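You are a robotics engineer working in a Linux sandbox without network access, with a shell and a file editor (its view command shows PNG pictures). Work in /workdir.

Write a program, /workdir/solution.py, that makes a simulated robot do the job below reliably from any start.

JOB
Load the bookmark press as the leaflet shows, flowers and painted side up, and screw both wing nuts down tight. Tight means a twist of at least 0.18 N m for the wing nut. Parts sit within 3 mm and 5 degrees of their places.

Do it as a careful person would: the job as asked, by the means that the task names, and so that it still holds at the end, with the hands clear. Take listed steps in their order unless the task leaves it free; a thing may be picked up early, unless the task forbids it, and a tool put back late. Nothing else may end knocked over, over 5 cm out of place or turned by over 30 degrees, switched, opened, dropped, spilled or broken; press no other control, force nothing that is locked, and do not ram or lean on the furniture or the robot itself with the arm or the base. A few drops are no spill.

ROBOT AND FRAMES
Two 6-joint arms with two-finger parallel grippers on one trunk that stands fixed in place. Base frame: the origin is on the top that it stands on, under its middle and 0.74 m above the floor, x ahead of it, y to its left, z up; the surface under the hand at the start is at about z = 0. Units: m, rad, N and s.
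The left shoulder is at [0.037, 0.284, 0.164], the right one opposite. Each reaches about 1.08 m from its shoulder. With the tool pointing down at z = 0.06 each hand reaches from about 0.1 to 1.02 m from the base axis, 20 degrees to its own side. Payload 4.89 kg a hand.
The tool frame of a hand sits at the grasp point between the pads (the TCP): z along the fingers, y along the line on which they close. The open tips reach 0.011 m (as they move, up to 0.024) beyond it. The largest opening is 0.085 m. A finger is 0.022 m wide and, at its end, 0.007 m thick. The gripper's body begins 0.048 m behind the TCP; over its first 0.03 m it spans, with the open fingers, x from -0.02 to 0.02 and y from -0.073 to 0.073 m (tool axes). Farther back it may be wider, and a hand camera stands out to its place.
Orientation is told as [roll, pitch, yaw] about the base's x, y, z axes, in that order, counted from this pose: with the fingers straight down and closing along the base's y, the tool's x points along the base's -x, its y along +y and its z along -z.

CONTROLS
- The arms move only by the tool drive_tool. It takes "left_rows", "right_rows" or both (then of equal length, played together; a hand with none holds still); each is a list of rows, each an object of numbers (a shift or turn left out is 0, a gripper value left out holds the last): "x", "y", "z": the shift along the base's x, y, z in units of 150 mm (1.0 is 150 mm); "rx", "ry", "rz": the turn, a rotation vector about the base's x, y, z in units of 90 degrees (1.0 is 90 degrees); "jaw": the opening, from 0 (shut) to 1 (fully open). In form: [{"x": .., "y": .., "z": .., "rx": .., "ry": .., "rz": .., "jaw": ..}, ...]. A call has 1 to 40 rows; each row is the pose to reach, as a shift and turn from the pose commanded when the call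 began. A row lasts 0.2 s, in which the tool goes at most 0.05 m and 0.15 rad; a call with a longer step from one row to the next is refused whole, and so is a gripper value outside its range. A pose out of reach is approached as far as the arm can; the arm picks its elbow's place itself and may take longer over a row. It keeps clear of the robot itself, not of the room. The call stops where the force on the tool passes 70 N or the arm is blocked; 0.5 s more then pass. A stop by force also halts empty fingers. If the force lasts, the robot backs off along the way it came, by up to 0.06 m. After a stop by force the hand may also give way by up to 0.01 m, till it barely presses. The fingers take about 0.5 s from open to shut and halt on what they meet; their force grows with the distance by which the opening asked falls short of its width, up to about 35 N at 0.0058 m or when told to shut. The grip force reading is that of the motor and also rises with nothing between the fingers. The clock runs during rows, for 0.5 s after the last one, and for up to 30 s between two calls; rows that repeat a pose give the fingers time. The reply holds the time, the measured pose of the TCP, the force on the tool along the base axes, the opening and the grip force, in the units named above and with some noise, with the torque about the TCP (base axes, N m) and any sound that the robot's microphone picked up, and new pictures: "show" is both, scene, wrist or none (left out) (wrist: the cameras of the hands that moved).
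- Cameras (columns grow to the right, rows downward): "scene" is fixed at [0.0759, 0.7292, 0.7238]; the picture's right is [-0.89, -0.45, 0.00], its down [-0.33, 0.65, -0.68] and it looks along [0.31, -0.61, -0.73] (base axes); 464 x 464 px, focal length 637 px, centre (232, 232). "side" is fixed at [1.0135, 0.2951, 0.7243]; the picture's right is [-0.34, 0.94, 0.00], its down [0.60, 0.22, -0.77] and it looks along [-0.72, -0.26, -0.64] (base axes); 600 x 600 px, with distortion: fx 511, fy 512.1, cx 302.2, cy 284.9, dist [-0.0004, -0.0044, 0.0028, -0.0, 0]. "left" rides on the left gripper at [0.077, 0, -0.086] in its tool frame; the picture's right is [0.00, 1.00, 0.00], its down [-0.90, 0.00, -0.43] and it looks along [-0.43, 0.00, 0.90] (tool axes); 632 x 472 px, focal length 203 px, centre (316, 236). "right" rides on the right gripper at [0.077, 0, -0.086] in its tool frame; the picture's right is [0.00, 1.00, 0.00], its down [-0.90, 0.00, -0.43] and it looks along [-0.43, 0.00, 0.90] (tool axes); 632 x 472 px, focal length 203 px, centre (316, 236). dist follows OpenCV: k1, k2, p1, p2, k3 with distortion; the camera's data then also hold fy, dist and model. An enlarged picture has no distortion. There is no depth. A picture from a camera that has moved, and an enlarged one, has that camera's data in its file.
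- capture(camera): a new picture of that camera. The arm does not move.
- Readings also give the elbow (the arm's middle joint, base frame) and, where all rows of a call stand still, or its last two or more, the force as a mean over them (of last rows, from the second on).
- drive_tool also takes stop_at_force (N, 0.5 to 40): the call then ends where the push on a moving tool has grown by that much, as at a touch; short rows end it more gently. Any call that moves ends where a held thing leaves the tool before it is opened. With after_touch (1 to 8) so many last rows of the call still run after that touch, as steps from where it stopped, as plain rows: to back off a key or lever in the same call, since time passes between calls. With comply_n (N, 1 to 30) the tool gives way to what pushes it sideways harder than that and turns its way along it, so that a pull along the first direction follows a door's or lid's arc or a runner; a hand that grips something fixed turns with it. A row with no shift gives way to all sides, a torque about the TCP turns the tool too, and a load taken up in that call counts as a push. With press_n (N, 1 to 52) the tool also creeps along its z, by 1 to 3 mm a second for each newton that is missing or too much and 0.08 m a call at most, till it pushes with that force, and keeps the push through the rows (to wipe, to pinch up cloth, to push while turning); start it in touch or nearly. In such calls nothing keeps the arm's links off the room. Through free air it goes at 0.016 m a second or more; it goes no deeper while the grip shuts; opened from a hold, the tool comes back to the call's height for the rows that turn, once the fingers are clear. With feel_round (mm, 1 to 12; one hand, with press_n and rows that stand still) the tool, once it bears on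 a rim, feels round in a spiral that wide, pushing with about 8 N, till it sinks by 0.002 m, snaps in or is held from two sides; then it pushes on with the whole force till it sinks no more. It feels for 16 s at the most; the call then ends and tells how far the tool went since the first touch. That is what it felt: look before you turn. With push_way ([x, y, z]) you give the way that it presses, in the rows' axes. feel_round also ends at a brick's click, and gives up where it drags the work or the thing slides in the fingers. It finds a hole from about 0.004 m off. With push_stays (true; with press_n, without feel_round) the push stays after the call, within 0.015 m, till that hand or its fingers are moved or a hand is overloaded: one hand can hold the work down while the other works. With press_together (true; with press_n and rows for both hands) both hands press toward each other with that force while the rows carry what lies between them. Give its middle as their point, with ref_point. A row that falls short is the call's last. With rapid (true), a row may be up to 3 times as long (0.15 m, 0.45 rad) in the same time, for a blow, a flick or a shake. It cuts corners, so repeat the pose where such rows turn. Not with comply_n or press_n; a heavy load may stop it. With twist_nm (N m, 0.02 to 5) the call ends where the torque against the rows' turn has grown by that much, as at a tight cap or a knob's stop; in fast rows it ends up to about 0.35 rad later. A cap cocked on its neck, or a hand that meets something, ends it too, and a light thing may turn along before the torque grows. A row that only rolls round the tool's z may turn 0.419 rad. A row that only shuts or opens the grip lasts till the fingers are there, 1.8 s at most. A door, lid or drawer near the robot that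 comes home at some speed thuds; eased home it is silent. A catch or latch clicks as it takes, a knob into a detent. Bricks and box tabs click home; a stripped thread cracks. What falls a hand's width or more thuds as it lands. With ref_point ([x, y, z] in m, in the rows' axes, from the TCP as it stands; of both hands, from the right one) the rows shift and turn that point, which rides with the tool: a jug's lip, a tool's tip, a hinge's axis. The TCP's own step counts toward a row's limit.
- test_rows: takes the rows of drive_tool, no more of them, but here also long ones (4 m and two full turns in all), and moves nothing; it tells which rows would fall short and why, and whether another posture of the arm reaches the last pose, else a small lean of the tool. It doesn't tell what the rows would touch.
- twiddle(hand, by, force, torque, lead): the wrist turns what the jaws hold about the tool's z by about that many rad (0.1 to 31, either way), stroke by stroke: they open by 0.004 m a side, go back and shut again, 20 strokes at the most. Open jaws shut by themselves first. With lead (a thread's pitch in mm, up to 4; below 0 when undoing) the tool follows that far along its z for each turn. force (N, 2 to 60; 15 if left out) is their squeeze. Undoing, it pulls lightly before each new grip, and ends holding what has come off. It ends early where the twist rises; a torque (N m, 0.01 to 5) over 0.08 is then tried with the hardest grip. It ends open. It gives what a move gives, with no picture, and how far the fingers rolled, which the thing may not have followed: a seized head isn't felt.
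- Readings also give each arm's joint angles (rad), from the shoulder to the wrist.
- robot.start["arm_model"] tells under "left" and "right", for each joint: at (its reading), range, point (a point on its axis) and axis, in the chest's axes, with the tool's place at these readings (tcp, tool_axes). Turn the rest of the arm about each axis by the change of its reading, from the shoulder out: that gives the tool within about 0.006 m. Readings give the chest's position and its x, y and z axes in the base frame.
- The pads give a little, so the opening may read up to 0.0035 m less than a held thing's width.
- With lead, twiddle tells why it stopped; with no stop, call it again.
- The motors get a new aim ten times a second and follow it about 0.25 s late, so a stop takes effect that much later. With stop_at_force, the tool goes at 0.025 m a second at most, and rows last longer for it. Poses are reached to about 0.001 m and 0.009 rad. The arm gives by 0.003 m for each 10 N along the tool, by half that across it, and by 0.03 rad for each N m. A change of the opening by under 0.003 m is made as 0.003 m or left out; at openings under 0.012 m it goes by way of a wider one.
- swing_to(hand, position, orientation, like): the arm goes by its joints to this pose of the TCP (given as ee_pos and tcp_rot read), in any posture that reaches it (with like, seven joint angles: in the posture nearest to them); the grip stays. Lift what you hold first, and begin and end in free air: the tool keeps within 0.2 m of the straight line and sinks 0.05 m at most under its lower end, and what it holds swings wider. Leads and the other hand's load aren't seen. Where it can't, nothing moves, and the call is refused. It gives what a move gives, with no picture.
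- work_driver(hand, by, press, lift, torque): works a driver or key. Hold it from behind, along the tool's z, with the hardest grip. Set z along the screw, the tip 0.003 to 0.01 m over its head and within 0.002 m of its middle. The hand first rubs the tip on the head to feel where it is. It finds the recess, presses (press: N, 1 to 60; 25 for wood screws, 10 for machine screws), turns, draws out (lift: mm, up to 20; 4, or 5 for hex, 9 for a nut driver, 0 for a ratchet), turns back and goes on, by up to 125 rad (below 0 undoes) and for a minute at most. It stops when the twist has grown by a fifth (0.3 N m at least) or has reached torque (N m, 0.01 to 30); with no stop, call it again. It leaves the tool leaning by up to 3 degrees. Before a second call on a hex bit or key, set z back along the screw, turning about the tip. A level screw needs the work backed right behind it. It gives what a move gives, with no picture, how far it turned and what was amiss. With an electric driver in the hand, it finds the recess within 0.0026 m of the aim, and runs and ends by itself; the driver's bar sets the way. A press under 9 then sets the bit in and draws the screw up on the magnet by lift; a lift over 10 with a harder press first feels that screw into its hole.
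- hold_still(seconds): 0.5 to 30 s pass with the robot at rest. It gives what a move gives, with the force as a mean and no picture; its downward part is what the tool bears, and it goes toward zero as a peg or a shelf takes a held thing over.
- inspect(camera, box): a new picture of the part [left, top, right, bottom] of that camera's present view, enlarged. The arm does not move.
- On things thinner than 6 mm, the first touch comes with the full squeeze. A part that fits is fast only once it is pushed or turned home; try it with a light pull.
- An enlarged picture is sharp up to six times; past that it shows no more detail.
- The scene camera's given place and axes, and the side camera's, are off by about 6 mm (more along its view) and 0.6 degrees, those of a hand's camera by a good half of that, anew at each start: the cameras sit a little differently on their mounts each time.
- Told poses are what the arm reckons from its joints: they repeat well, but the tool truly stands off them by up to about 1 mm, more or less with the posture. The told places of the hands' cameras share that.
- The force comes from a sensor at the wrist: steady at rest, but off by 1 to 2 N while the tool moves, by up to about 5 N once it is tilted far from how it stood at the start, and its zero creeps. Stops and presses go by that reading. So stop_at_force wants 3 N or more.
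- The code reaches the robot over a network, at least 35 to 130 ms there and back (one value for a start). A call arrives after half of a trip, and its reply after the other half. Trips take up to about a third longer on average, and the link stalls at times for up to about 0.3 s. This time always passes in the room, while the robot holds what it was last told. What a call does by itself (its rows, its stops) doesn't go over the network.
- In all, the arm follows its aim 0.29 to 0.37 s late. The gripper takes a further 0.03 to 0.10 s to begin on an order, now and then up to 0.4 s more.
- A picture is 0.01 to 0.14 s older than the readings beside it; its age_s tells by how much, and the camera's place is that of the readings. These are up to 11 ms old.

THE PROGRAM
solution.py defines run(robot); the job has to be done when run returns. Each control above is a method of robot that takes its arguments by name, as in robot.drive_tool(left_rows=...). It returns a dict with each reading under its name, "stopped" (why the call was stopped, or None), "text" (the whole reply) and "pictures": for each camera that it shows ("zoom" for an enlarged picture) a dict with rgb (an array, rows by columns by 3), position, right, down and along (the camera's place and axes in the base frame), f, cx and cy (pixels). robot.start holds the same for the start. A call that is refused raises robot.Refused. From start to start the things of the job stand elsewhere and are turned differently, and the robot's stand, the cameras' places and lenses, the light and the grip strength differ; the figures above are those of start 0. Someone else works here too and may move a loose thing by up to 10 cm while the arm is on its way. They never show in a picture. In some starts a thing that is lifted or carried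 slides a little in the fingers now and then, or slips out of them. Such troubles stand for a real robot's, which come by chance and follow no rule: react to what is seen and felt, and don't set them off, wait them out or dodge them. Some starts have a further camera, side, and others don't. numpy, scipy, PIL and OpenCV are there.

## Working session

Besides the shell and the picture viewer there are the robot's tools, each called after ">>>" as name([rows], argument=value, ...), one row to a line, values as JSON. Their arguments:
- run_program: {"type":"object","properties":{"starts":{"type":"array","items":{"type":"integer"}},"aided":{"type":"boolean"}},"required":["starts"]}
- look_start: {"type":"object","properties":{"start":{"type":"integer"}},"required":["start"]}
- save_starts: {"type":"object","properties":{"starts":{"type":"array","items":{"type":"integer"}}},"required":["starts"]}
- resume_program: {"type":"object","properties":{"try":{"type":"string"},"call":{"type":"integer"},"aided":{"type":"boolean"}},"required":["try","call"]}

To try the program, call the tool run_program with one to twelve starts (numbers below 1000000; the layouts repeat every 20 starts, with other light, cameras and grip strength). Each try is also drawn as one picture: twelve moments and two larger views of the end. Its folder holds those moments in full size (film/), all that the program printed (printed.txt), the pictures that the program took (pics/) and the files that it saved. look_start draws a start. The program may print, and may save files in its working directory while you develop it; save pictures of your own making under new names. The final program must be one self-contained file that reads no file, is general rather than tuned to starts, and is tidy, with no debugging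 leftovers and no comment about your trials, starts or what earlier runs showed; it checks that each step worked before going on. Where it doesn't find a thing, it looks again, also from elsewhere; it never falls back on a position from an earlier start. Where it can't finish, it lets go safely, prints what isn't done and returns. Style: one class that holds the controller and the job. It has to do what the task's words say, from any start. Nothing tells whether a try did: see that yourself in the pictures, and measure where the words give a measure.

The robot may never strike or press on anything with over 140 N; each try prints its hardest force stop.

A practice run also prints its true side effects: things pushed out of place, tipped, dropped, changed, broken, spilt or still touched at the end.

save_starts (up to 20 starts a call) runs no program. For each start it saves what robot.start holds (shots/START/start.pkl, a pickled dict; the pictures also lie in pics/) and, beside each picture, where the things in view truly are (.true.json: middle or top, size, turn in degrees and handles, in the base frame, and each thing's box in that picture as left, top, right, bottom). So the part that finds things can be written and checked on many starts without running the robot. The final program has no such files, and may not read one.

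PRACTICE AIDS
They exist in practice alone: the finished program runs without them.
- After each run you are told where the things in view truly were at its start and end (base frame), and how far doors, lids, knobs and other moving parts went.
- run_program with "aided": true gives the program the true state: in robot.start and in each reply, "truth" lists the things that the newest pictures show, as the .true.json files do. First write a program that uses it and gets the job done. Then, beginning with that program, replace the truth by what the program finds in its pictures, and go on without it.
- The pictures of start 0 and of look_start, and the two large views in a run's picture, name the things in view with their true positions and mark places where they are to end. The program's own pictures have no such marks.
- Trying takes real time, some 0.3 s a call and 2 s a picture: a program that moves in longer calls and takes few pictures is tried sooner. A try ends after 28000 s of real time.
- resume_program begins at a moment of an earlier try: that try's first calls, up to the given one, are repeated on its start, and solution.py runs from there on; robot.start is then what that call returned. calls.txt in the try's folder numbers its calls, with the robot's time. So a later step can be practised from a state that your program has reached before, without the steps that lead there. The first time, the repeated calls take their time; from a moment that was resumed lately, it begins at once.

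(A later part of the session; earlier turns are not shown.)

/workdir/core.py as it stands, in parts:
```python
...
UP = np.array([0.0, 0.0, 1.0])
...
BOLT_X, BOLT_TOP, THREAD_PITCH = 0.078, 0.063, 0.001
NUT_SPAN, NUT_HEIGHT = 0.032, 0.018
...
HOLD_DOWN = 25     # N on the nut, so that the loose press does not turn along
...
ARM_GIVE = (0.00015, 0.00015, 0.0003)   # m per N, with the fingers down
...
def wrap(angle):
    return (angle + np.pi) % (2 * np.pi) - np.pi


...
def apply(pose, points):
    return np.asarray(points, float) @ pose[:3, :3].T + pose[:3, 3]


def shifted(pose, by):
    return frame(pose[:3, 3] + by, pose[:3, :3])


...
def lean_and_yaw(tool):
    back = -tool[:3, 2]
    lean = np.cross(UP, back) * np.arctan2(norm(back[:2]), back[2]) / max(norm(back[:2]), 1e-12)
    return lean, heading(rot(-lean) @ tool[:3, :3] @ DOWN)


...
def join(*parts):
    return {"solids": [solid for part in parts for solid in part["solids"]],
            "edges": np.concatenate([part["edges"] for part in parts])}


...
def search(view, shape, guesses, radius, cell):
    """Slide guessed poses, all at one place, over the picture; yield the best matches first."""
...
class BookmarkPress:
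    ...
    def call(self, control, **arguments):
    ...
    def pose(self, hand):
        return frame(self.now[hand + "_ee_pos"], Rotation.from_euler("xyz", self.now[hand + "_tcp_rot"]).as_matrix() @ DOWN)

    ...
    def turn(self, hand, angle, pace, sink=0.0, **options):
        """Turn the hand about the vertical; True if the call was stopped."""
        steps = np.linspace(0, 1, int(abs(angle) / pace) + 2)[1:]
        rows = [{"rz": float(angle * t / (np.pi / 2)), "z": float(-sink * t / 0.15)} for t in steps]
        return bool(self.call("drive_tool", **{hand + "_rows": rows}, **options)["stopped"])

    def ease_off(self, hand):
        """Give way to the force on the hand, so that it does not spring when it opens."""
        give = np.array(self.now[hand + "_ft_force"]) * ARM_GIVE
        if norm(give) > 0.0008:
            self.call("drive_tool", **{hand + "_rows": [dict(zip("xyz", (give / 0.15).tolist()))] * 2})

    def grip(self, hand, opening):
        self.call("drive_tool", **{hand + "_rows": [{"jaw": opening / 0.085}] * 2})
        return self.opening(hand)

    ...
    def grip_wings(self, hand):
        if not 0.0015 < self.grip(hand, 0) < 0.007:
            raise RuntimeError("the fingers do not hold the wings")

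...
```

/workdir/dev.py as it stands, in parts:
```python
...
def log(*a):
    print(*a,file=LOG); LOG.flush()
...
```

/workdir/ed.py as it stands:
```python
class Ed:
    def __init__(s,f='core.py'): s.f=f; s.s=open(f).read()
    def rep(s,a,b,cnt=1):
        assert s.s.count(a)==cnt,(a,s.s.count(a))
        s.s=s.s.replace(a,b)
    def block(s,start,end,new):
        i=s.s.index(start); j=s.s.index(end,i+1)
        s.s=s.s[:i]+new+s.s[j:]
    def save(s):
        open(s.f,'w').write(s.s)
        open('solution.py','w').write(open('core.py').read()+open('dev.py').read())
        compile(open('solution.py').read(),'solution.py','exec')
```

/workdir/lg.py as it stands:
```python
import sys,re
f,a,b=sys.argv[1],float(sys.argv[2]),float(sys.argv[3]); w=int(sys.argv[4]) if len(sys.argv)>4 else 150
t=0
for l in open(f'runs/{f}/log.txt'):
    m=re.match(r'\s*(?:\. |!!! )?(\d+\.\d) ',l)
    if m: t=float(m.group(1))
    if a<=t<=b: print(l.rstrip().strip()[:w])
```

```bash
cd /workdir && python3 lg.py 038_start5 925 1020 190 | grep -v "best_nut\|see_board\|examine\|TRUTH [cpd]" | cut -c1-175 | head -40; echo; python3 lg.py 038_start16 975 1060 190 | grep -v "best_nut\|see_board\|examine\|TRUTH [cpd]" | cut -c1-175| head -40
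```

```text
. 936.0 {'twist_nm': 0.09}  [0.2188, 0.0919, 0.0884] -1.639 F [3.9, -0.2, -1.0] Mz 0.01 w 0.0031 []
. 949.2 {'twist_nm': 0.09}  [0.2183, 0.092, 0.0884] -1.633 F [1.0, -0.3, -0.6] Mz 0.0 w 0.0031 []
. 958.8 {'twist_nm': 0.09} row 16 (left hand): the torque grew by the amount asked [0.2185, 0.0923, 0.0879] -0.288 F [1.9, -0.4, -1.1] Mz -0.1 w 0.0031 []
. 959.9 {'press_n': 25}  [0.2186, 0.0922, 0.0878] -0.379 F [-4.5, 6.0, 27.1] Mz 0.11 w 0.0031 []
. 961.0 {'press_n': 25}  [0.2187, 0.0923, 0.0878] -0.48 F [-3.4, 6.3, 24.7] Mz 0.12 w 0.0031 []
. 962.2 {'press_n': 25}  [0.2188, 0.0924, 0.0877] -0.578 F [-4.3, 5.6, 24.9] Mz 0.16 w 0.0031 []
. 963.3 {'press_n': 25}  [0.2189, 0.0925, 0.0877] -0.674 F [-1.4, 6.1, 24.4] Mz 0.23 w 0.0031 []
. 964.4 {'press_n': 25}  [0.219, 0.0926, 0.0876] -0.771 F [-1.5, 6.9, 24.7] Mz 0.25 w 0.0031 []
. 965.5 {'press_n': 25}  [0.2191, 0.0926, 0.0876] -0.869 F [-1.4, 6.7, 24.8] Mz 0.31 w 0.0037 []
. 966.6 {'press_n': 25}  [0.2191, 0.0929, 0.0873] -0.972 F [-1.9, 6.5, 26.7] Mz 0.38 w 0.0037 []
970.2 see_nut_on_bolt -1
TRUTH bookmark press base (0.29, 0.058, 0.031) 154.0 0
TRUTH wing nut (0.22, 0.092, 0.063) -56.0 0
TRUTH wing nut (0.36, 0.023, 0.063) 122.0 0
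-> see_nut_on_bolt  [220.1 91.8 62.3 h124.1 t0.2]
978.1 tighten 1
978.1 see_nut_on_bolt 1
-> see_press  True [0.61, 0.61, 0.61, 0.6] [290.1 57.7 0.0 h-26.3 t0.0]
-> see_nut_on_bolt  [360.1 23.5 61.8 h122.1 t0.8]
-> stroke_start  1.658
994.5 screw_down left [360.1 23.5 61.8 h122.1 t0.8] 1.658 True
. 1009.8 {'stop_at_force': 3}  [0.3603, 0.0232, 0.0878] -1.007 F [1.8, -0.3, -1.2] Mz -0.03 w 0.0425 []
. 1012.5 {'press_n': 25}  [0.3606, 0.0232, 0.0878] -1.093 F [-3.3, 1.9, 24.3] Mz 0.44 w 0.0037 []
1016.4 see_nut_on_bolt 1
TRUTH bookmark press base (0.291, 0.059, 0.031) 153.0 0
TRUTH wing nut (0.222, 0.094, 0.063) -57.0 0
TRUTH wing nut (0.36, 0.023, 0.063) 118.0 0
-> see_nut_on_bolt  [360.5 23.5 62.0 h117.8 t1.0]
mount {'left': [73.9, 1.9, -81.5], 'right': [74.7, -1.3, -85.7]} boards ['[324.8 312.5 -0.0 h9.2 t0.0]', '[335.5 -244.9 -0.0 h4.3 t0.0]'] leaflet [518.0 10.0 0.0 h0.0 t0.0] cp

. 982.0 {'twist_nm': 0.09}  [0.3521, 0.0622, 0.0899] -1.634 F [-1.3, -0.3, -0.1] Mz 0.02 w 0.0032 []
. 993.1 {'twist_nm': 0.09}  [0.3526, 0.0621, 0.0888] -1.63 F [-1.0, -0.7, -0.1] Mz 0.04 w 0.0032 []
. 1002.1 {'twist_nm': 0.09} row 17 (left hand): the torque grew by the amount asked [0.3523, 0.0622, 0.0884] -0.371 F [-1.1, -0.8, -0.4] Mz -0.1 w 0.0032 []
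. 1003.1 {'press_n': 25}  [0.3527, 0.0616, 0.086] -0.461 F [-4.5, 2.2, 18.8] Mz 0.08 w 0.0032 []
. 1004.2 {'press_n': 25}  [0.3527, 0.0615, 0.0857] -0.555 F [-5.7, 0.4, 25.0] Mz 0.23 w 0.0036 []
. 1005.3 {'press_n': 25}  [0.3527, 0.0613, 0.0856] -0.656 F [-6.1, -0.4, 22.5] Mz 0.26 w 0.0036 []
. 1006.3 {'press_n': 25}  [0.3526, 0.0612, 0.0856] -0.754 F [-5.8, 0.5, 25.7] Mz 0.29 w 0.0036 []
. 1007.4 {'press_n': 25}  [0.3525, 0.0611, 0.0855] -0.85 F [-6.2, 0.7, 25.6] Mz 0.3 w 0.0036 []
. 1008.4 {'press_n': 25}  [0.3527, 0.0612, 0.0855] -0.953 F [-6.4, 0.8, 24.6] Mz 0.35 w 0.004 []
. 1009.5 {'press_n': 25}  [0.3527, 0.0612, 0.0855] -1.049 F [-5.8, 0.1, 25.4] Mz 0.39 w 0.004 []
1013.5 see_nut_on_bolt 1
TRUTH bookmark press base (0.293, 0.115, 0.031) 138.0 0
TRUTH wing nut (0.235, 0.168, 0.063) 133.0 0
TRUTH wing nut (0.351, 0.063, 0.063) -59.0 0
-> see_press  True [0.64, 0.64, 0.64, 0.57] [292.9 115.3 0.0 h-42.9 t0.0]
-> see_nut_on_bolt  [350.5 62.9 62.0 h121.0 t0.9]
1028.4 tighten -1
1028.4 see_nut_on_bolt -1
-> see_nut_on_bolt  [235.4 167.9 61.9 h133.7 t1.2]
-> stroke_start  1.658
1036.8 screw_down left [235.4 167.9 61.9 h133.7 t1.2] 1.658 True
. 1049.9 {'stop_at_force': 3}  [0.2359, 0.1679, 0.0885] -0.812 F [-0.7, 0.0, -0.1] Mz -0.01 w 0.0424 []
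. 1052.4 {'press_n': 25}  [0.2361, 0.1675, 0.0856] -0.906 F [-3.9, -1.0, 17.9] Mz 0.2 w 0.0036 []
. 1053.5 {'press_n': 25}  [0.236, 0.1675, 0.0855] -0.998 F [-6.0, -0.7, 26.4] Mz 0.42 w 0.004 []
1057.1 see_nut_on_bolt -1
TRUTH bookmark press base (0.292, 0.115, 0.031) 137.0 0
TRUTH wing nut (0.235, 0.168, 0.063) 123.0 0
TRUTH wing nut (0.349, 0.061, 0.063) -60.0 0
-> see_nut_on_bolt  [235.2 168.7 62.0 h123.1 t0.7]
mount {'left': [79.4, 0.5, -84.1], 'right': [79.2, 3.7, -88.5]} boards ['[278.1 385.5 -0.0 h-4.4 t0.0]', '[273.7 -189.8 -0.0 h13.9 t0.0]'] leaflet [470.0 98.0 0.0 h0.0 t0.0] c
```

```bash
cd /workdir && python3 lg.py 038_start15 1225 1345 170 | grep -v "best_nut\|see_board\|examine\|TRUTH [cpd]" | cut -c1-160 | head -70; sed -n 849,878p core.py
```

```text
1232.5 take_nut [321.8 -262.4 18.4 h110.4 t0.6]
pinches 33 [(-93, 179), (-93, 179), (-33, 179), (-33, 179)] roll 0
. 1248.3 {'stop_at_force': 3} row 13 (right hand): F by as mu [0.3227, -0.2621, 0.0413] -2.778 F [-0.6, 0.9, 1.4] Mz 0.04 w 0.04 []
HOLD 0.0319 36.6 4.2
-> see_held_nut  [0.1 -0.0 23.1 h-89.7 t179.1] [0.67, 0.67, 0.37, 0.34]
-> take_nut  (right [0.1 -0.0 23.1 h-89.7 t179.1])
1252.5 start_thread right [0.1 -0.0 23.1 h-89.7 t179.1]
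-> stroke_start  1.658
-> see_held_nut  [0.1 0.0 23.2 h-89.7 t179.7] [0.6, 0.6, 0.37, 0.35]
-> see_bolt  [ 0.2068 -0.0238  0.063 ] [0.57, 0.56, 0.43]
. 1267.8 {'stop_at_force': 3} row 7 (right hand): F by as muc [0.2068, -0.0232, 0.0957] 1.66 F [-0.7, -0.2, 1.3] Mz 0.04 w 0.0319 []
-> see_held_nut  [0.1 0.0 23.2 h-89.7 t179.7] [0.62, 0.62, 0.41, 0.33]
-> see_press  True [0.6, 0.6, 0.6, 0.4] [270.6 21.8 0.0 h35.5 t0.0]
-> see_held_nut  [-0.0 0.0 23.3 h-89.6 t179.7] [0.6, 0.6, 0.41, 0.35]
-> see_bolt  [ 0.2069 -0.0238  0.063 ] [0.57, 0.56, 0.34]
. 1279.8 {'stop_at_force': 3} row 8 (right hand): F by as muc [0.2073, -0.0238, 0.0948] 1.66 F [-1.0, 0.6, 0.2] Mz 0.03 w 0.0319 []
-> see_held_nut  [-0.7 -0.4 23.5 h-90.6 t177.9] [0.44, 0.41, 0.41, 0.35]
-> see_press  True [0.65, 0.65, 0.65, 0.47] [270.5 21.9 0.0 h35.4 t0.0]
-> see_held_nut  [-0.7 -0.4 23.5 h-90.4 t177.7] [0.42, 0.41, 0.4, 0.28]
-> see_bolt  [ 0.2071 -0.0235  0.063 ] [0.59, 0.59, 0.48]
. 1291.7 {'stop_at_force': 3} row 9 (right hand): F by as muc [0.2071, -0.0248, 0.0949] 1.66 F [-0.3, 0.8, 0.8] Mz 0.05 w 0.0316 []
-> see_held_nut  [-0.8 -0.6 23.3 h-91.6 t177.6] [0.42, 0.4, 0.36, 0.35]
-> see_press  True [0.59, 0.59, 0.59, 0.45] [270.4 21.4 0.0 h35.6 t0.0]
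-> see_held_nut  [-0.9 -0.6 23.3 h-91.2 t176.9] [0.42, 0.39, 0.34, 0.3]
-> see_bolt  [ 0.2071 -0.0238  0.063 ] [0.58, 0.58, 0.49]
. 1303.7 {'stop_at_force': 3} row 8 (right hand): F by as muc [0.2065, -0.0248, 0.0946] 1.66 F [-0.4, 1.3, 0.7] Mz 0.04 w 0.0316 []
!!! 1303.7 start_thread the wing nut did not go onto the bolt
1304.8 put_back right
. 1318.9 {'stop_at_force': 3} row 26 (right hand): F by as mu [0.3227, -0.2618, 0.0423] -2.777 F [0.2, 1.1, 1.0] Mz 0.05 w 0.0316 []
1321.5 fasten
1321.5 find_nut
TRUTH wing nut (0.321, -0.261, 0.018) -69.0 0
-> find_nut  [321.4 -260.0 18.0 h111.6 t1.1]
1332.1 take_nut [321.4 -260.0 18.0 h111.6 t1.1]
pinches 32 [(-96, 179), (-96, 179), (-66, 179), (-66, 179)] roll 1
    def bolt(self, end):
        return apply(self.press, [end * BOLT_X, 0, BOLT_TOP])

    def see_bolt(self, view, end):
        """The top of a bolt, from an enlarged picture; None if it is not where the press's pose puts it."""
        shape, guess = bolt_shape(min(0.02, BOLT_TOP - self.stack_top() - 0.002)), frame(self.bolt(end))
        zoom = self.magnify(view, guess[:3, 3] - 0.005 * UP, 0.04)
        starts = [guess, *itertools.islice(search(zoom, shape, [guess], 0.003, 0.0003), 2)]
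        pose, support = max((fit([zoom], shape, start, (0.003, 0.003) + (1e-5,) * 4, 0.001) for start in starts),
                            key=lambda result: result[1])
        return pose[:3, 3] if support > 0.42 else None

    def sight_bolts(self, hand, station, ends, see_load, heights):
        """Go to station(), which follows the press, and find the tops of these bolts from there.

        Where they do not show, the press is looked for anew, from these heights above the station in turn.
        Returns the tops and what see_load(view) makes of the held part.
        """
        for height in heights:
            self.travel(hand, shifted(station(), UP * height))
            view = self.look(hand)
            held = see_load(view)
            tops = [None if height else self.see_bolt(view, end) for end in ends]
            if all(top is not None for top in tops):
                return tops, held
            self.see_press([view])
        raise RuntimeError("the bolts are not in sight")

    # ------------------------------------------------------------ the sheets
```

```bash
cd /workdir && cat > st.py <<'E'
import sys,re,glob,numpy as np
for f in sorted(sum((glob.glob(f'runs/{p}*/log.txt') for p in sys.argv[1:]),[])):
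    on=False;out=[]
    for l in open(f):
        s=l.strip()
        m=re.match(r'([\d.]+) (\w+) ?(\w*)',s)
        if m and m.group(2) in('start_thread','tighten','fasten','put_back','find_nut','set_down'):
            on=m.group(2)=='start_thread'
            if on: out.append('|'+m.group(3)[0])
        if not on: continue
        if s.startswith('-> see_held_nut'): held=np.array([float(x) for x in re.findall(r'-?\d+\.\d',s)[:3]])
        if s.startswith('-> see_bolt') and 'None' not in s: top=np.array([float(x) for x in re.findall(r'-?\d\.\d*',s)[:3]])*1000
        if s.startswith('. ') and 'stop_at_force' in s:
            p,F=[np.array(eval(x)) for x in re.findall(r'\[[-\d., e]+\]',s)[:2]]
            yaw=float(re.search(r'\] (-?[\d.]+) F',s).group(1))
            X=-np.array([np.cos(yaw),np.sin(yaw)]);Y=np.array([-np.sin(yaw),np.cos(yaw)])
            d=p[:2]*1000+X*held[0]+Y*held[1]-top[:2]
            out.append(f'dz{p[2]*1000-held[2]-9-63:.1f}({d@X:.1f},{d@Y:.1f})')
        if s.startswith('. ') and 'press_n' in s: out.append('ok')
    print(f.split('/')[1],' '.join(out))
E
python3 st.py 035 036 037 038 | cut -c1-260
```

```text
035_start1 |l dz-3.4(-0.4,-0.2) ok |r dz-2.6(-0.4,0.0) ok
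035_start14 
035_start16 
035_start18 |r dz-3.3(0.3,0.3) ok |l dz-3.1(-0.5,-0.4) ok
035_start3 |r dz-3.3(0.4,0.0) ok |r
035_start9 |l dz-2.9(-0.1,0.4) ok |r dz-3.4(-0.1,-0.2) ok
037_start14 |r dz-3.3(-0.4,-0.6) ok |r dz-2.5(-0.3,-0.5) ok
037_start15 |l |l dz-1.1(0.2,-0.1) dz-2.9(0.6,-0.3) ok
037_start16 |r dz-3.0(-0.6,-0.4) ok
037_start18 |r dz-2.9(0.6,-0.1) ok |r dz-3.3(-0.4,0.3) ok
037_start3 |r dz-3.4(-0.6,0.1) ok |l dz-2.8(-0.1,0.7) ok
037_start8 |r dz-2.7(0.8,-0.1) ok |l dz-2.9(-0.3,-0.1) ok
038_start0 |l |l dz-2.9(-0.3,-0.2) ok |r dz-2.8(-0.1,0.2) ok
038_start15 |l dz-2.8(0.3,0.2) ok |r dz0.5(-0.5,-0.1) dz-0.5(0.0,-0.4) dz-0.6(0.6,-0.3) dz-0.7(0.0,0.1) |r dz-2.5(0.3,0.3) ok
038_start16 |l dz-2.7(-0.9,0.4) ok |r dz-3.1(-0.5,0.1) ok
038_start2 |l dz-2.8(-0.1,-0.3) ok |r dz-3.1(0.1,-0.3) ok
038_start5 |r dz-3.1(-0.5,-0.1) ok |l dz-2.9(0.1,-0.1) ok
038_start6 |l dz-1.4(0.0,-0.4) dz-1.5(0.3,-0.5) dz-1.6(0.8,-0.6) ok |l dz-0.8(0.5,-0.4) dz-3.0(0.6,-0.3) ok
```

```bash
cd /workdir && cp core.py v/core_038.py && cat > /tmp/e.py <<'E'
from ed import Ed
e=Ed()
e.rep('''TWIST = 0.34       #''','''TWIST = 0.31       #''')
e.rep('''        for attempt in range(4):
            heights = (0.1,) * (attempt > 0) + (0, 0.1, 0, 0.18, 0)
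''','''        for attempt, aside in enumerate((0, 0, 0.0007, -0.0007)):
            heights = (0.1,) * (attempt == 1) + (0, 0.1, 0, 0.18, 0)
''')
e.rep('''            tool = shifted(tool, top - apply(tool @ held, [0, 0, -NUT_HEIGHT / 2]))
''','''            tool = shifted(tool, top - apply(tool @ held, [0, 0, -NUT_HEIGHT / 2]) + aside * tool[:3, 0])
''')
e.rep('''        slack = 0
        for _ in range(90):
            yaw += wrap(lean_and_yaw(self.pose(hand))[1] - yaw)
            if yaw - end_yaw < 0.15:
                self.ease_off(hand)
                self.grip(hand, 0.042)
                self.turn(hand, np.pi, 0.4)
                self.grip_wings(hand)
                yaw += np.pi
            elif not seated:
                angle = yaw - end_yaw - 0.05
                sink = angle / (2 * np.pi) * THREAD_PITCH
                seated = self.turn(hand, -angle, 0.3 if free_run > 0.002 else 0.12, sink, twist_nm=0.09)
                yaw, free_run, slack = yaw - angle / 2, free_run - sink, 0
            else:
                self.turn(hand, -0.1, 0.1, press_n=HOLD_DOWN)
''','''        first_yaw, slack, lead = yaw, 0, THREAD_PITCH / (2 * np.pi)
        for _ in range(90):
            yaw += wrap(lean_and_yaw(self.pose(hand))[1] - yaw)
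            sunk, angle = min((first_yaw - yaw) * lead, free_run + 0.001), yaw - end_yaw - 0.05
            if angle < 0.1:
                self.ease_off(hand)
                self.grip(hand, 0.042)
                self.turn(hand, np.pi, 0.4, self.pose(hand)[2, 3] - (place[2] - sunk))
                self.grip_wings(hand)
                yaw, first_yaw = yaw + np.pi, first_yaw + np.pi
            elif not seated:
                if free_run - sunk > 0.0015:
                    seated = self.turn(hand, -angle, 0.3, angle * lead, twist_nm=0.09)
                else:
                    self.turn(hand, 0, 0.1, press_n=HOLD_DOWN)
                    seated = self.turn(hand, -angle, 0.1, press_n=HOLD_DOWN, twist_nm=0.11)
                yaw, slack = yaw - angle / 2, 0
            else:
                self.turn(hand, -0.07, 0.1, press_n=HOLD_DOWN)
''')
e.rep("seated = slack < 4","seated = slack < 5")
e.save()
E
PYTHONPATH=. python3 /tmp/e.py && python3 -c "import solution"
```

```text
(no output)
```

>>> run_program(starts=[10,13,17,19], aided=true)

```text
start 10: the program ran to its end; ended at 1215 s after 855 calls; force stops 0; side effects: none; picture: runs/039_start10/film.png
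truly, at the start (base frame, m): bookmark press base middle [0.354, 0.027, 0.031], turned -56.0 degrees; corrugated card middle [0.316, 0.258, 0.021], turned -11.0 degrees; pansy blotter middle [0.383, -0.304, 0.022], turned 3.0 degrees; corrugated card middle [0.378, -0.22, 0.021], turned 3.0 degrees; daisy blotter middle [0.349, 0.423, 0.022], turned -11.0 degrees; corrugated card middle [0.333, 0.34, 0.021], turned -11.0 degrees; painted press board middle [0.373, -0.136, 0.025], turned 3.0 degrees; wing nut middle [0.266, 0.159, 0.007], turned -109.0 degrees; wing nut middle [0.164, -0.162, 0.007], turned 48.0 degrees; bookmark press leaflet middle [0.612, 0.075, 0.133], turned -89.0 degrees; brush washer plug middle [0.824, 0.2, 0.06], turned 90.0 degrees; pencil sharpener crank middle [0.937, -0.21, 0.119], turned to -0.0 degrees (shut 0.0, open 360.0); pencil sharpener shavings tray middle [0.876, -0.21, 0.021], slid to 0.0 (shut 0.0, open 0.055); blotter rest board middle [0.345, -0.222, 0.01], turned -87.0 degrees; brush washer cord middle [0.863, 0.195, 0.009]
truly, at the end (base frame, m): bookmark press base middle [0.351, 0.026, 0.031], turned -57.0 degrees; corrugated card middle [0.352, 0.026, 0.04], turned -57.0 degrees; pansy blotter middle [0.35, 0.025, 0.026], turned -57.0 degrees; corrugated card middle [0.35, 0.025, 0.022], turned -57.0 degrees; daisy blotter middle [0.35, 0.025, 0.035], turned -57.0 degrees; corrugated card middle [0.351, 0.026, 0.031], turned -57.0 degrees; painted press board middle [0.351, 0.025, 0.048], turned -57.0 degrees; wing nut middle [0.309, 0.091, 0.063], turned -49.0 degrees; wing nut middle [0.393, -0.04, 0.063], turned -52.0 degrees
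truly, parts that move: pencil sharpener crank turns from 0 (shut) to 360 (open) degrees: -0 at the start, -0 to -0 on the way, -0 at the end; pencil sharpener shavings tray slides from 0 (shut) to 55 (open) mm: 0 at the start, 0 to 0 on the way, 0 at the end
The press is loaded and both wing nuts are tight.

start 13: the program ran to its end; ended at 1477 s after 1100 calls; force stops 0; side effects: none; picture: runs/039_start13/film.png
truly, at the start (base frame, m): bookmark press base middle [0.332, 0.079, 0.031], turned -82.0 degrees; corrugated card middle [0.376, 0.26, 0.021], turned -1.0 degrees; pansy blotter middle [0.363, -0.317, 0.022], turned 20.0 degrees; corrugated card middle [0.334, -0.238, 0.021], turned 20.0 degrees; daisy blotter middle [0.378, 0.428, 0.022], turned -1.0 degrees; corrugated card middle [0.377, 0.344, 0.021], turned -1.0 degrees; painted press board middle [0.306, -0.159, 0.025], turned 20.0 degrees; wing nut middle [0.172, 0.196, 0.007], turned 88.0 degrees; wing nut middle [0.239, -0.349, 0.016], turned 21.0 degrees; bookmark press leaflet middle [0.611, 0.044, 0.133], turned -90.0 degrees; brush washer plug middle [0.824, 0.2, 0.06], turned 90.0 degrees; card rest board middle [0.344, 0.344, 0.01], turned -91.0 degrees; bud vase middle [0.85, 0.0, 0.067], turned 0.0 degrees; brush washer cord middle [0.863, 0.195, 0.009]; clear case lid middle [0.555, 0.178, -0.148], turned 0.0 degrees; blotter rest board middle [0.303, -0.249, 0.01], turned -70.0 degrees
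truly, at the end (base frame, m): bookmark press base middle [0.327, 0.079, 0.031], turned -83.0 degrees; corrugated card middle [0.327, 0.079, 0.031], turned -82.0 degrees; pansy blotter middle [0.326, 0.08, 0.026], turned -83.0 degrees; corrugated card middle [0.327, 0.079, 0.022], turned -82.0 degrees; daisy blotter middle [0.327, 0.078, 0.035], turned -83.0 degrees; corrugated card middle [0.327, 0.079, 0.04], turned -82.0 degrees; painted press board middle [0.327, 0.08, 0.048], turned -82.0 degrees; wing nut middle [0.317, 0.157, 0.063], turned -45.0 degrees; wing nut middle [0.338, 0.002, 0.063], turned 138.0 degrees; card rest board middle [0.344, 0.345, 0.01], turned -91.0 degrees
The press is loaded and both wing nuts are tight.
298 slip_on: row 2 (left hand): SLIP; the commande; 333 slip_on: row 5 (right hand): SLIP; the command; 491 set_down: row 35 (left hand): SLIP; the comman; 582 see_held_nut: the wing nut is not seen in the ; 691 see_held_nut: the wing nut is not seen in the ; 1015 start_thread: row 17 (left hand): SLIP; the c

start 17: the program ran to its end; ended at 1104 s after 757 calls; force stops 0; side effects: none; picture: runs/039_start17/film.png
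truly, at the start (base frame, m): bookmark press base middle [0.355, 0.067, 0.031], turned -75.0 degrees; corrugated card middle [0.349, 0.272, 0.021], turned 3.0 degrees; pansy blotter middle [0.323, -0.308, 0.022], turned -4.0 degrees; corrugated card middle [0.329, -0.224, 0.021], turned -4.0 degrees; daisy blotter middle [0.34, 0.44, 0.022], turned 3.0 degrees; corrugated card middle [0.345, 0.356, 0.021], turned 3.0 degrees; painted press board middle [0.335, -0.14, 0.025], turned -4.0 degrees; wing nut middle [0.246, 0.078, 0.007], turned 12.0 degrees; wing nut middle [0.164, -0.041, 0.007], turned 6.0 degrees; bookmark press leaflet middle [0.609, 0.025, 0.133], turned -91.0 degrees; blotter rest board middle [0.296, -0.222, 0.01], turned -94.0 degrees; card rest board middle [0.312, 0.354, 0.01], turned -87.0 degrees; bud vase middle [0.85, 0.0, 0.067], turned 0.0 degrees; pencil sharpener crank middle [0.937, -0.21, 0.119], turned to -0.0 degrees (shut 0.0, open 360.0)
truly, at the end (base frame, m): bookmark press base middle [0.35, 0.067, 0.031], turned -76.0 degrees; corrugated card middle [0.35, 0.066, 0.031], turned -76.0 degrees; pansy blotter middle [0.35, 0.067, 0.026], turned -76.0 degrees; corrugated card middle [0.35, 0.067, 0.022], turned -76.0 degrees; daisy blotter middle [0.35, 0.066, 0.035], turned -76.0 degrees; corrugated card middle [0.35, 0.066, 0.04], turned -76.0 degrees; painted press board middle [0.35, 0.067, 0.048], turned -77.0 degrees; wing nut middle [0.369, -0.009, 0.063], turned -47.0 degrees; wing nut middle [0.332, 0.142, 0.063], turned -49.0 degrees; card rest board middle [0.312, 0.354, 0.01], turned -87.0 degrees
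truly, parts that move: pencil sharpener crank turns from 0 (shut) to 360 (open) degrees: -0 at the start, -0 to -0 on the way, -0 at the end
The press is loaded and both wing nuts are tight.

start 19: the program ran to its end; ended at 1024 s after 750 calls; force stops 0; side effects: none; picture: runs/039_start19/film.png
truly, at the start (base frame, m): bookmark press base middle [0.339, -0.045, 0.031], turned -64.0 degrees; corrugated card middle [0.374, 0.168, 0.021], turned 1.0 degrees; pansy blotter middle [0.384, -0.43, 0.022], turned -1.0 degrees; corrugated card middle [0.385, -0.346, 0.021], turned -1.0 degrees; daisy blotter middle [0.372, 0.336, 0.022], turned 1.0 degrees; corrugated card middle [0.373, 0.252, 0.021], turned 1.0 degrees; painted press board middle [0.386, -0.262, 0.025], turned -1.0 degrees; wing nut middle [0.181, 0.081, 0.007], turned 163.0 degrees; wing nut middle [0.374, -0.514, 0.007], turned 86.0 degrees; bookmark press leaflet middle [0.609, -0.011, 0.133], turned -91.0 degrees; brush washer plug middle [0.824, 0.1, 0.06], turned 90.0 degrees; bud vase middle [0.85, -0.1, 0.067], turned 0.0 degrees; brush washer cord middle [0.863, 0.095, 0.009]; card rest board middle [0.34, 0.252, 0.01], turned -89.0 degrees; clear case lid middle [0.555, 0.078, -0.148], turned 0.0 degrees; lid rest board middle [0.555, 0.05, -0.164], turned -90.0 degrees
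truly, at the end (base frame, m): bookmark press base middle [0.336, -0.043, 0.031], turned -65.0 degrees; corrugated card middle [0.336, -0.043, 0.04], turned -65.0 degrees; pansy blotter middle [0.337, -0.043, 0.026], turned -64.0 degrees; corrugated card middle [0.335, -0.043, 0.022], turned -65.0 degrees; daisy blotter middle [0.336, -0.043, 0.035], turned -65.0 degrees; corrugated card middle [0.336, -0.042, 0.031], turned -65.0 degrees; painted press board middle [0.336, -0.044, 0.048], turned -64.0 degrees; wing nut middle [0.303, 0.027, 0.063], turned -46.0 degrees; wing nut middle [0.37, -0.114, 0.063], turned -41.0 degrees; blotter rest board middle [0.352, -0.346, 0.01], turned -91.0 degrees
The press is loaded and both wing nuts are tight.
```

```bash
cd /workdir && grep -n "screw_down" runs/039_start17/log.txt | head; python3 lg.py 039_start17 590 720 190 | grep -v "best_nut\|see_board\|examine\|TRUTH [cpd]" | cut -c1-165 | head -44
```

```text
264:     542.1 screw_down left [335.0 141.6 66.8 h4.3 t0.2] 1.658 False
361:     885.5 screw_down left [374.8 -7.6 67.1 h4.4 t0.5] 1.658 False
411:   1068.5 screw_down left [332.5 141.8 62.1 h138.3 t0.8] 1.658 True
. 590.5 {'twist_nm': 0.09}  [0.3346, 0.1421, 0.0912] -1.634 F [0.4, 0.2, 0.6] Mz 0.04 w 0.0031 []
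. 599.9 {'twist_nm': 0.09}  [0.3354, 0.1426, 0.0903] -1.637 F [0.4, 0.2, 0.7] Mz 0.05 w 0.0031 []
. 608.3 {'twist_nm': 0.09}  [0.3351, 0.142, 0.0897] -1.635 F [0.0, -0.2, 0.4] Mz 0.05 w 0.0031 []
. 614.8 {'press_n': 25}  [0.3351, 0.1421, 0.0901] 1.508 F [-4.2, 2.6, 17.1] Mz 0.02 w 0.0031 []
. 622.0 {'press_n': 25, 'twist_nm': 0.11}  [0.3354, 0.1421, 0.0884] -1.629 F [-5.4, 2.7, 23.3] Mz 0.05 w 0.0031 []
. 630.2 {'press_n': 25}  [0.3348, 0.1423, 0.0893] 1.508 F [-4.8, 2.9, 19.9] Mz 0.04 w 0.0031 []
. 637.4 {'press_n': 25, 'twist_nm': 0.11}  [0.3348, 0.1424, 0.088] -1.632 F [-2.6, 3.7, 25.0] Mz 0.05 w 0.0031 []
. 645.5 {'press_n': 25}  [0.3342, 0.1432, 0.0884] 1.508 F [-3.5, 2.1, 17.8] Mz 0.04 w 0.0031 []
. 652.7 {'press_n': 25, 'twist_nm': 0.11}  [0.3342, 0.1415, 0.0877] -1.639 F [-4.8, -0.8, 23.4] Mz 0.05 w 0.0031 []
. 660.8 {'press_n': 25}  [0.3333, 0.1426, 0.0884] 1.503 F [-4.6, 3.0, 20.1] Mz 0.05 w 0.0031 []
. 668.0 {'press_n': 25, 'twist_nm': 0.11}  [0.3334, 0.1431, 0.0871] -1.625 F [-5.6, 3.6, 25.6] Mz 0.04 w 0.0031 []
. 676.1 {'press_n': 25}  [0.3329, 0.1432, 0.0875] 1.512 F [-4.2, 2.4, 17.7] Mz 0.05 w 0.0031 []
. 683.3 {'press_n': 25, 'twist_nm': 0.11}  [0.3329, 0.1433, 0.0866] -1.637 F [-2.2, 3.4, 22.8] Mz 0.05 w 0.0031 []
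. 691.9 {'press_n': 25}  [0.3319, 0.1441, 0.087] 1.503 F [-4.4, 2.4, 17.4] Mz 0.01 w 0.0031 []
. 697.1 {'press_n': 25, 'twist_nm': 0.11} row 17 (left hand): the torque grew by the amount asked [0.3326, 0.1433, 0.0863] -0.023 F [0.3, 0.0, 1.6] Mz -0.06 w 0.0031
. 698.1 {'press_n': 25}  [0.3326, 0.1433, 0.0863] -0.08 F [-4.1, 2.3, 18.0] Mz 0.12 w 0.0031 []
. 699.1 {'press_n': 25}  [0.3327, 0.1432, 0.0863] -0.148 F [-5.5, 3.1, 23.4] Mz 0.14 w 0.0031 []
. 700.2 {'press_n': 25}  [0.3327, 0.1431, 0.0863] -0.222 F [-5.5, 2.5, 23.9] Mz 0.15 w 0.0031 []
. 701.2 {'press_n': 25}  [0.3327, 0.143, 0.0863] -0.293 F [-5.8, 3.4, 26.0] Mz 0.17 w 0.0031 []
. 702.2 {'press_n': 25}  [0.3328, 0.143, 0.0863] -0.361 F [-5.8, 3.1, 23.7] Mz 0.17 w 0.0031 []
. 703.2 {'press_n': 25}  [0.3328, 0.1429, 0.0863] -0.428 F [-5.8, 3.7, 26.2] Mz 0.21 w 0.0031 []
. 704.2 {'press_n': 25}  [0.3328, 0.1429, 0.0863] -0.496 F [-5.4, 3.3, 23.5] Mz 0.25 w 0.0037 []
. 705.2 {'press_n': 25}  [0.3328, 0.1428, 0.0863] -0.571 F [-5.8, 3.3, 26.5] Mz 0.29 w 0.0037 []
. 706.3 {'press_n': 25}  [0.3328, 0.1428, 0.0865] -0.637 F [-5.6, 3.0, 23.4] Mz 0.31 w 0.0037 []
. 707.3 {'press_n': 25}  [0.3329, 0.1429, 0.0865] -0.706 F [-5.6, -0.4, 25.9] Mz 0.38 w 0.0037 []
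711.7 see_nut_on_bolt -1
TRUTH bookmark press base (0.352, 0.068, 0.031) -74.0 0
TRUTH wing nut (0.332, 0.143, 0.063) -40.0 0
-> see_press  True [0.68, 0.68, 0.68, 0.64] [352.6 67.7 0.0 h-74.9 t0.0]
-> see_nut_on_bolt  [332.5 143.1 61.8 h139.3 t0.5]
```

```bash
cd /workdir && cat > /tmp/e.py <<'E'
from ed import Ed
e=Ed()
e.rep('''        """Give way to the force on the hand, so that it does not spring when it opens."""
        give = np.array(self.now[hand + "_ft_force"]) * ARM_GIVE
        if norm(give) > 0.0008:
            self.call("drive_tool", **{hand + "_rows": [dict(zip("xyz", (give / 0.15).tolist()))] * 2})
''','''        """Give way to the force on the hand, first upward and then sideways, so that it does not spring when it opens."""
        for ways in (UP, 1 - UP):
            give = ways * self.now[hand + "_ft_force"] * ARM_GIVE
            if norm(give) > 0.0008:
                self.call("drive_tool", **{hand + "_rows": [dict(zip("xyz", (give / 0.15).tolist()))] * 2})
''')
e.save()
E
PYTHONPATH=. python3 /tmp/e.py && python3 -c "import solution" && sed -n 57,398p core.py
```

```text
# ---------------------------------------------------------------- poses

def rot(vector):
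    return cv2.Rodrigues(np.asarray(vector, float))[0]


def unrot(matrix):
    return Rotation.from_matrix(matrix).as_rotvec()


def wrap(angle):
    return (angle + np.pi) % (2 * np.pi) - np.pi


def frame(place=(0, 0, 0), axes=np.eye(3)):
    pose = np.eye(4)
    pose[:3, :3], pose[:3, 3] = axes, place
    return pose


def level(x, y, z, yaw=0.0):
    return frame([x, y, z], rot(UP * yaw))


def tool_at(place, yaw=0.0, pitch=0.0, bank=0.0):
    """A pose with the fingers down; a positive pitch leans the hand so that its camera rises."""
    return frame(place, rot(UP * yaw) @ rot([bank, 0, 0]) @ rot([0, pitch, 0]) @ DOWN)


def apply(pose, points):
    return np.asarray(points, float) @ pose[:3, :3].T + pose[:3, 3]


def shifted(pose, by):
    return frame(pose[:3, 3] + by, pose[:3, :3])


def heading(pose):
    return np.arctan2(pose[1, 0], pose[0, 0])


def tilt(pose):
    return np.arccos(np.clip(pose[2, 2], -1, 1))


def gap(a, b):
    """Distance and angle between two poses."""
    return norm(a[:3, 3] - b[:3, 3]), norm(unrot(a[:3, :3] @ b[:3, :3].T))


def lean_and_yaw(tool):
    back = -tool[:3, 2]
    lean = np.cross(UP, back) * np.arctan2(norm(back[:2]), back[2]) / max(norm(back[:2]), 1e-12)
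    return lean, heading(rot(-lean) @ tool[:3, :3] @ DOWN)


def between(start, goal, step, long_way=False):
    """Tool poses, one for each row, from start to goal."""
    (lean, yaw), (goal_lean, goal_yaw) = lean_and_yaw(start), lean_and_yaw(goal)
    turn, shift = wrap(goal_yaw - yaw), goal[:3, 3] - start[:3, 3]
    turn -= long_way * 2 * np.pi * np.sign(turn)
    count = int(max(norm(shift) / step, (abs(turn) + norm(goal_lean - lean)) / 0.14)) + 1
    return [frame(start[:3, 3] + shift * t, rot(lean + (goal_lean - lean) * t) @ rot(UP * (yaw + turn * t)) @ DOWN)
            for t in np.arange(1, count + 1) / count]


# ---------------------------------------------------------------- shapes

def box(x0, x1, y0, y1):
    return np.array([[x0, y0], [x1, y0], [x1, y1], [x0, y1]])


def grid(xs, ys):
    return np.array([[x, y, 0] for x in xs for y in ys])


def circle(radius, x=0.0, corners=16):
    angles = np.arange(corners) * 2 * np.pi / corners
    return np.c_[x + radius * np.cos(angles), radius * np.sin(angles)]


def prism(polygon, low, high, spacing=None, place=np.eye(4), rims=(-1, 1)):
    """A convex prism as bounding planes and edge samples (point, tangent, both face normals, smoothness).

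    With no height it is the rim of a hole; with no spacing it only hides things.
    """
    corner = np.c_[polygon, np.zeros(len(polygon))]
    side = np.roll(corner, -1, 0) - corner
    tangent = side / norm(side, axis=1, keepdims=True)
    normal = np.cross(tangent, UP)
    planes = np.r_[np.c_[normal, -np.sum(normal * corner, 1)], [[0, 0, 1, -high], [0, 0, -1, low]]] @ inv(place)

    def fractions(length):
        count = max(1, round(length / spacing))
        return (np.arange(count) + 0.5) / count

    samples = []
    for i in range(len(corner) if spacing else 0):
        for rim in rims:
            start, wall = corner[i] + UP * (high if rim > 0 else low), normal[i] if high > low else UP * rim
            samples += [[start + t * side[i], tangent[i], wall, UP * rim, 0 * UP] for t in fractions(norm(side[i]))]
        if high > low:
            smooth = UP * (normal[i - 1] @ normal[i] > 0.3)
            samples += [[corner[i] + UP * (low + t * (high - low)), UP, normal[i - 1], normal[i], smooth]
                        for t in fractions(high - low)]
    edges = np.array(samples, float).reshape(-1, 5, 3)
    edges[:, :4] = edges[:, :4] @ place[:3, :3].T
    edges[:, 0] += place[:3, 3]
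    return {"solids": [planes] if high > low else [], "edges": edges}


def join(*parts):
    return {"solids": [solid for part in parts for solid in part["solids"]],
            "edges": np.concatenate([part["edges"] for part in parts])}


def solids_at(shape, pose):
    return [solid @ inv(pose) for solid in shape["solids"]]


def sheet_shape(kind):
    """A sheet; the origin is the middle of its top."""
    holes = [prism(circle(0.0036, x), 0, 0, 0.005, rims=[1]) for x in (-BOLT_X, BOLT_X)]
    return join(prism(box(-0.0949, 0.0949, -0.0279, 0.0279), -THICKNESS[kind], 0, 0.005), *holes)


def press_shape(top):
    """The base with its bolts and a stack that ends at this height; the origin is the middle of that top."""
    bottom = THICKNESS["base"] - top
    parts = [prism(circle(0.003, x, 8), 0, BOLT_TOP - top, 0.005, rims=[1]) for x in (-BOLT_X, BOLT_X)]
    parts += [prism(box(-0.0949, 0.0949, -0.0279, 0.0279), bottom, 0, 0.005)] if bottom < 0 else []
    return join(prism(box(-0.0998, 0.0998, -0.0348, 0.0348), -top, bottom - 0.0006, 0.005), *parts)


def rest_board_shape():
    """A board with two rails for three sheets; the origin is on the table, under the middle sheet."""
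    rails = [prism(box(x - 0.004, x + 0.004, -0.12, 0.12), BOARD_TOP, RAIL_TOP, 0.01) for x in (-0.0525, 0.0525)]
    return join(prism(box(-0.173, 0.107, -0.12, 0.12), 0, BOARD_TOP, 0.01), *rails)


def bolt_shape(length):
    """The free end of a bolt; the origin is the middle of its top."""
    return join(prism(circle(0.003), -length, -0.0008, 0.002, rims=[1]),
                prism(circle(0.0022), -0.0008, 0, 0.002, rims=[1]))


def nut_shape():
    """A wing nut about its middle: x from wing tip to wing tip, z from the boss to the wings."""
    wing, foot = np.array(WING_MM) / 1000 - [0, NUT_HEIGHT / 2], 0.0001 - NUT_HEIGHT / 2
    wings = [prism(wing, -0.0012, 0.0012, 0.0016, frame(axes=rot(UP * yaw) @ rot([np.pi / 2, 0, 0])))
             for yaw in (0, np.pi)]
    bore = [prism(circle(0.0035), z, z, 0.002, rims=[rim]) for z, rim in ((foot, -1), (-0.001, 1))]
    return join(prism(circle(0.0068, corners=24), foot, -0.001, 0.0016), *wings, *bore)


def finger_reach(opening):
    """How far the finger tips stand beyond the TCP."""
    return np.sqrt(0.05715 ** 2 - (opening / 2 - 0.0054) ** 2) - 0.0329


def finger_corners(opening):
    return np.array([[x, y * opening / 2, finger_reach(opening)] for x in (-0.011, 0.011) for y in (-1, 1)])


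def gripper_shape(opening, spacing=None):
    tip, half = finger_reach(opening), opening / 2
    parts = [prism(box(-0.04, 0.04, -0.045, 0.045), -0.15, -0.064, spacing)]
    for mirror in (level(0, 0, 0), level(0, 0, 0, np.pi)):
        parts += [prism(box(-0.012, 0.012, half, half + 0.009), tip - 0.04, tip + 0.001, spacing, mirror),
                  prism(box(-0.012, 0.012, half + 0.005, half + 0.016), tip - 0.04, tip - 0.008, spacing, mirror),
                  prism(box(-0.02, 0.02, min(half, 0.01 + opening / 5), half + 0.03), -0.09, tip - 0.04, spacing, mirror)]
    return join(*parts)


@functools.cache
def gripper_points(opening):
    """Points on the gripper's edges and on the ends of its fingers."""
    ends = grid(np.linspace(-0.012, 0.012, 7), np.outer((-1, 1), opening / 2 + np.array([0, 0.0045, 0.009])).ravel())
    return np.r_[gripper_shape(opening, 0.006)["edges"][:, 0] - 0.001 * UP, ends + finger_reach(opening) * UP]


def room(points, solids):
    """About the least distance from points to solids; below zero if they cut in."""
    return min((points @ solid[:, :3].T + solid[:, 3]).max(1).min() for solid in solids)


def lift_over(points, solids):
    """How far points have to rise to be above solids that stand on the table."""
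    roofs = [solid[solid[:, 2] > -0.01] for solid in solids]
    return max((-(points @ roof[:, :3].T + roof[:, 3]) / np.maximum(roof[:, 2], 1e-6)).min(1).max() for roof in roofs)


def hidden(eye, points, solids):
    """Which points have a solid between them and the eye."""
    covered = np.zeros(len(points), bool)
    for solid in solids:
        a, b = points @ solid[:, :3].T + solid[:, 3] + 1e-4, solid[:, :3] @ eye + solid[:, 3] + 1e-4
        crossing = a / (a - b + 1e-15)
        enter = np.where((a > 0) & (b <= 0), crossing, 0).max(1)
        leave = np.where((a <= 0) & (b > 0), crossing, 1).min(1)
        covered |= (enter < leave) & ~((a > 0) & (b > 0)).any(1)
    return covered


def outline(shape, pose, eye):
    """The points and tangents of the edges that a shape turns to the eye."""
    edges, eye = shape["edges"], apply(inv(pose), eye)
    one, other = (np.sum(edges[:, k] * (eye - edges[:, 0]), 1) > 0 for k in (2, 3))
    edges = edges[np.where(edges[:, 4, 2] > 0, one ^ other, one | other)]
    edges = edges[~hidden(eye, edges[:, 0], shape["solids"])]
    return apply(pose, edges[:, 0]), edges[:, 1] @ pose[:3, :3].T


# ---------------------------------------------------------------- pictures

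def told_pose(picture):
    axes = np.column_stack([picture[key] for key in ("right", "down", "along")])
    return frame(picture["position"], Rotation.from_matrix(axes).as_matrix())


def project(view, points):
    seen = apply(inv(view["camera"]), points)
    return view["centre"] + view["f"] * seen[..., :2] / np.maximum(seen[..., 2:], 1e-4)


def in_sight(view, points):
    pixels = project(view, points)
    inside = np.all((pixels > 2) & (pixels < np.array(view["image"].shape[1::-1]) - 3), 1)
    return inside & ~hidden(view["camera"][:3, 3], points, view["solids"])


def sample(image, pixels):
    return cv2.remap(image, pixels.astype(np.float32), None, cv2.INTER_LINEAR, borderMode=cv2.BORDER_REPLICATE)


def chroma(colours):
    logs = np.log(colours + 4)
    return logs[..., ::2] - logs[..., 1:2]


def top_view(view, middle, half, cell):
    """The picture redrawn on a level square (columns along x, rows along y), where it is valid, and its points."""
    steps = np.arange(-half, half + cell / 2, cell)
    points = np.stack(np.broadcast_arrays(middle[0] + steps[None], middle[1] + steps[:, None], middle[2]), -1)
    blur = int(cell * view["f"] / norm(view["camera"][:3, 3] - middle)) | 1
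    image = sample(cv2.blur(view["image"], (blur, blur)), project(view, points))
    coarse = points[::3, ::3]
    valid = in_sight(view, coarse.reshape(-1, 3)).reshape(coarse.shape[:2]).astype(np.uint8)
    valid = cv2.resize(valid, image.shape[1::-1], interpolation=cv2.INTER_NEAREST)
    return image, cv2.erode(valid, np.ones((3, 3))) > 0, points


def search(view, shape, guesses, radius, cell):
    """Slide guessed poses, all at one place, over the picture; yield the best matches first."""
    middle, eye = guesses[0][:3, 3], view["camera"][:3, 3]
    span, rim = int(radius / cell), int(1.15 * norm(shape["edges"][:, 0], axis=1).max() / cell) + 8
    image, valid, _ = top_view(view, middle, (span + rim) * cell, cell)
    image = np.log(cv2.GaussianBlur(image, (0, 0), 0.7) + 12)
    dx, dy = (cv2.Sobel(image, cv2.CV_32F, *order, scale=1 / 8) for order in ((1, 0), (0, 1)))
    slope = [norm(dx * float(np.cos(a)) + dy * float(np.sin(a)), axis=2) for a in np.arange(8) * np.pi / 8]
    contrast = [(slope[k] - slope[k - 4]) / (slope[k] + slope[k - 4] + 0.04) for k in range(8)]
    contrast = [np.where(valid, cv2.dilate(c, np.ones((2, 2))), np.float32(0.1)) for c in contrast]

    def cells(points):
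        return (eye + (points - eye) * (middle[2] - eye[2]) / (points[:, 2:] - eye[2]) - middle)[:, :2] / cell

    matches, size = [], 2 * span + 1
    for guess in guesses:
        points, tangents = outline(shape, guess, eye)
        along = cells(points + 1e-4 * tangents) - cells(points)
        ways = np.round(np.arctan2(along[:, 0], -along[:, 1]) * 8 / np.pi).astype(int) % 8
        total = np.zeros((size, size), np.float32)
        for (i, j), way in zip(np.clip(np.round(cells(points) + 0.5).astype(int) + rim, 0, 2 * rim), ways):
            total += contrast[way][j:j + size, i:i + size]
        peaks = (total == cv2.dilate(total, np.ones((9, 9)))) & (total > max(0.2 * len(points), 0.5 * total.max()))
        matches += [(total[j, i] / len(points), shifted(guess, [(i - span) * cell, (j - span) * cell, 0]))
                    for j, i in zip(*np.nonzero(peaks))]
    given = []
    for _, pose in sorted(matches, key=lambda match: -match[0])[:400]:
        if all(norm(pose[:3, 3] - old[:3, 3]) > 6 * cell or np.sum(pose[:3, :3] * old[:3, :3]) < 2.9 for old in given):
            given.append(pose)
            yield pose


def edge_offsets(view, points, tangents, reach):
    """For each edge point: how far off the picture's edge lies, its strength, in which direction, within what reach."""
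    pixels = project(view, points)
    along = project(view, points + 1e-4 * tangents) - pixels
    along /= norm(along, axis=1, keepdims=True) + 1e-12
    across = along[:, ::-1] * [-1, 1]
    way = np.stack([np.sum((project(view, points + 1e-4 * axis) - pixels) * across, 1) for axis in np.eye(3)], 1) / 1e-4
    scale = norm(way, axis=1) + 1e-9
    limit = np.maximum(reach * scale, 1.2)[:, None]
    steps = np.arange(-np.ceil(limit.max()) - 1.5, np.ceil(limit.max()) + 1.6, 0.5)
    profile = sum(sample(view["image"], (pixels + k * along)[:, None] + steps[:, None] * across[:, None])
                  for k in (-1, 0, 1)) / 3
    slope, steps = norm(profile[:, 2:] - profile[:, :-2], axis=2), steps[2:-2]
    before, here, after = slope[:, :-2], slope[:, 1:-1], slope[:, 2:]
    strength = here / (here + 0.025 * (profile.mean((1, 2))[:, None] + 40))
    strength *= (here >= before) & (here > after) & (np.abs(steps) <= limit)
    best = np.arange(len(points)), (strength ** 2 * np.exp(-(steps / limit) ** 2)).argmax(1)
    fraction = 0.25 * (after - before)[best] / ((2 * here - before - after)[best] + 1e-9)
    offset = steps[best[1]] + np.clip(fraction, -0.25, 0.25)
    return offset / scale, strength[best], way / scale[:, None], limit[:, 0] / scale


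def fit(views, shape, guess, freedom, reach=0.003):
    """Pull a shape onto the pictures' edges, moving about as much as freedom allows in its own six axes.

    Returns the pose and how well the edges bear it out, from 0 to 1.
    """
    pose, prior = guess, np.kron(np.eye(2), guess[:3, :3].T) / np.array(freedom)[:, None]
    for reach in np.geomspace(reach, 0.0004, 7):
        rows = [prior]
        wanted = [prior @ np.r_[guess[:3, 3] - pose[:3, 3], unrot(guess[:3, :3] @ pose[:3, :3].T)]]
        support, share = [], 0
        for view in views:
            points, tangents = outline(shape, pose, view["camera"][:3, 3])
            seen = in_sight(view, points)
            if seen.sum() < 8:
                continue
            offset, strength, way, limit = edge_offsets(view, points[seen], tangents[seen], reach)
            weight = strength / np.hypot(limit, 3 * offset)
            rows.append(np.c_[way, np.cross(points[seen] - pose[:3, 3], way)] * weight[:, None])
            wanted.append(offset * weight)
            support.append(strength * np.exp(-(1.5 * offset / limit) ** 2))
            share = max(share, seen.mean())
        if not support:
            return guess, 0.0
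        change = np.linalg.lstsq(np.vstack(rows), np.concatenate(wanted), rcond=None)[0]
        pose = frame(pose[:3, 3] + change[:3], rot(change[3:]) @ pose[:3, :3])
    return pose, np.concatenate(support).mean() * min(1, share / 0.4)


def distinct(sheets):
    """Of (pose, support) pairs, the best one for each sheet."""
    kept = []
    for pose, support in sorted(sheets, key=lambda sheet: -sheet[1]):
        if all(np.any(np.abs(apply(inv(old), pose[:3, 3]))[:2] > (0.15, 0.04)) for old, _ in kept):
            kept.append((pose, support))
    return kept
```

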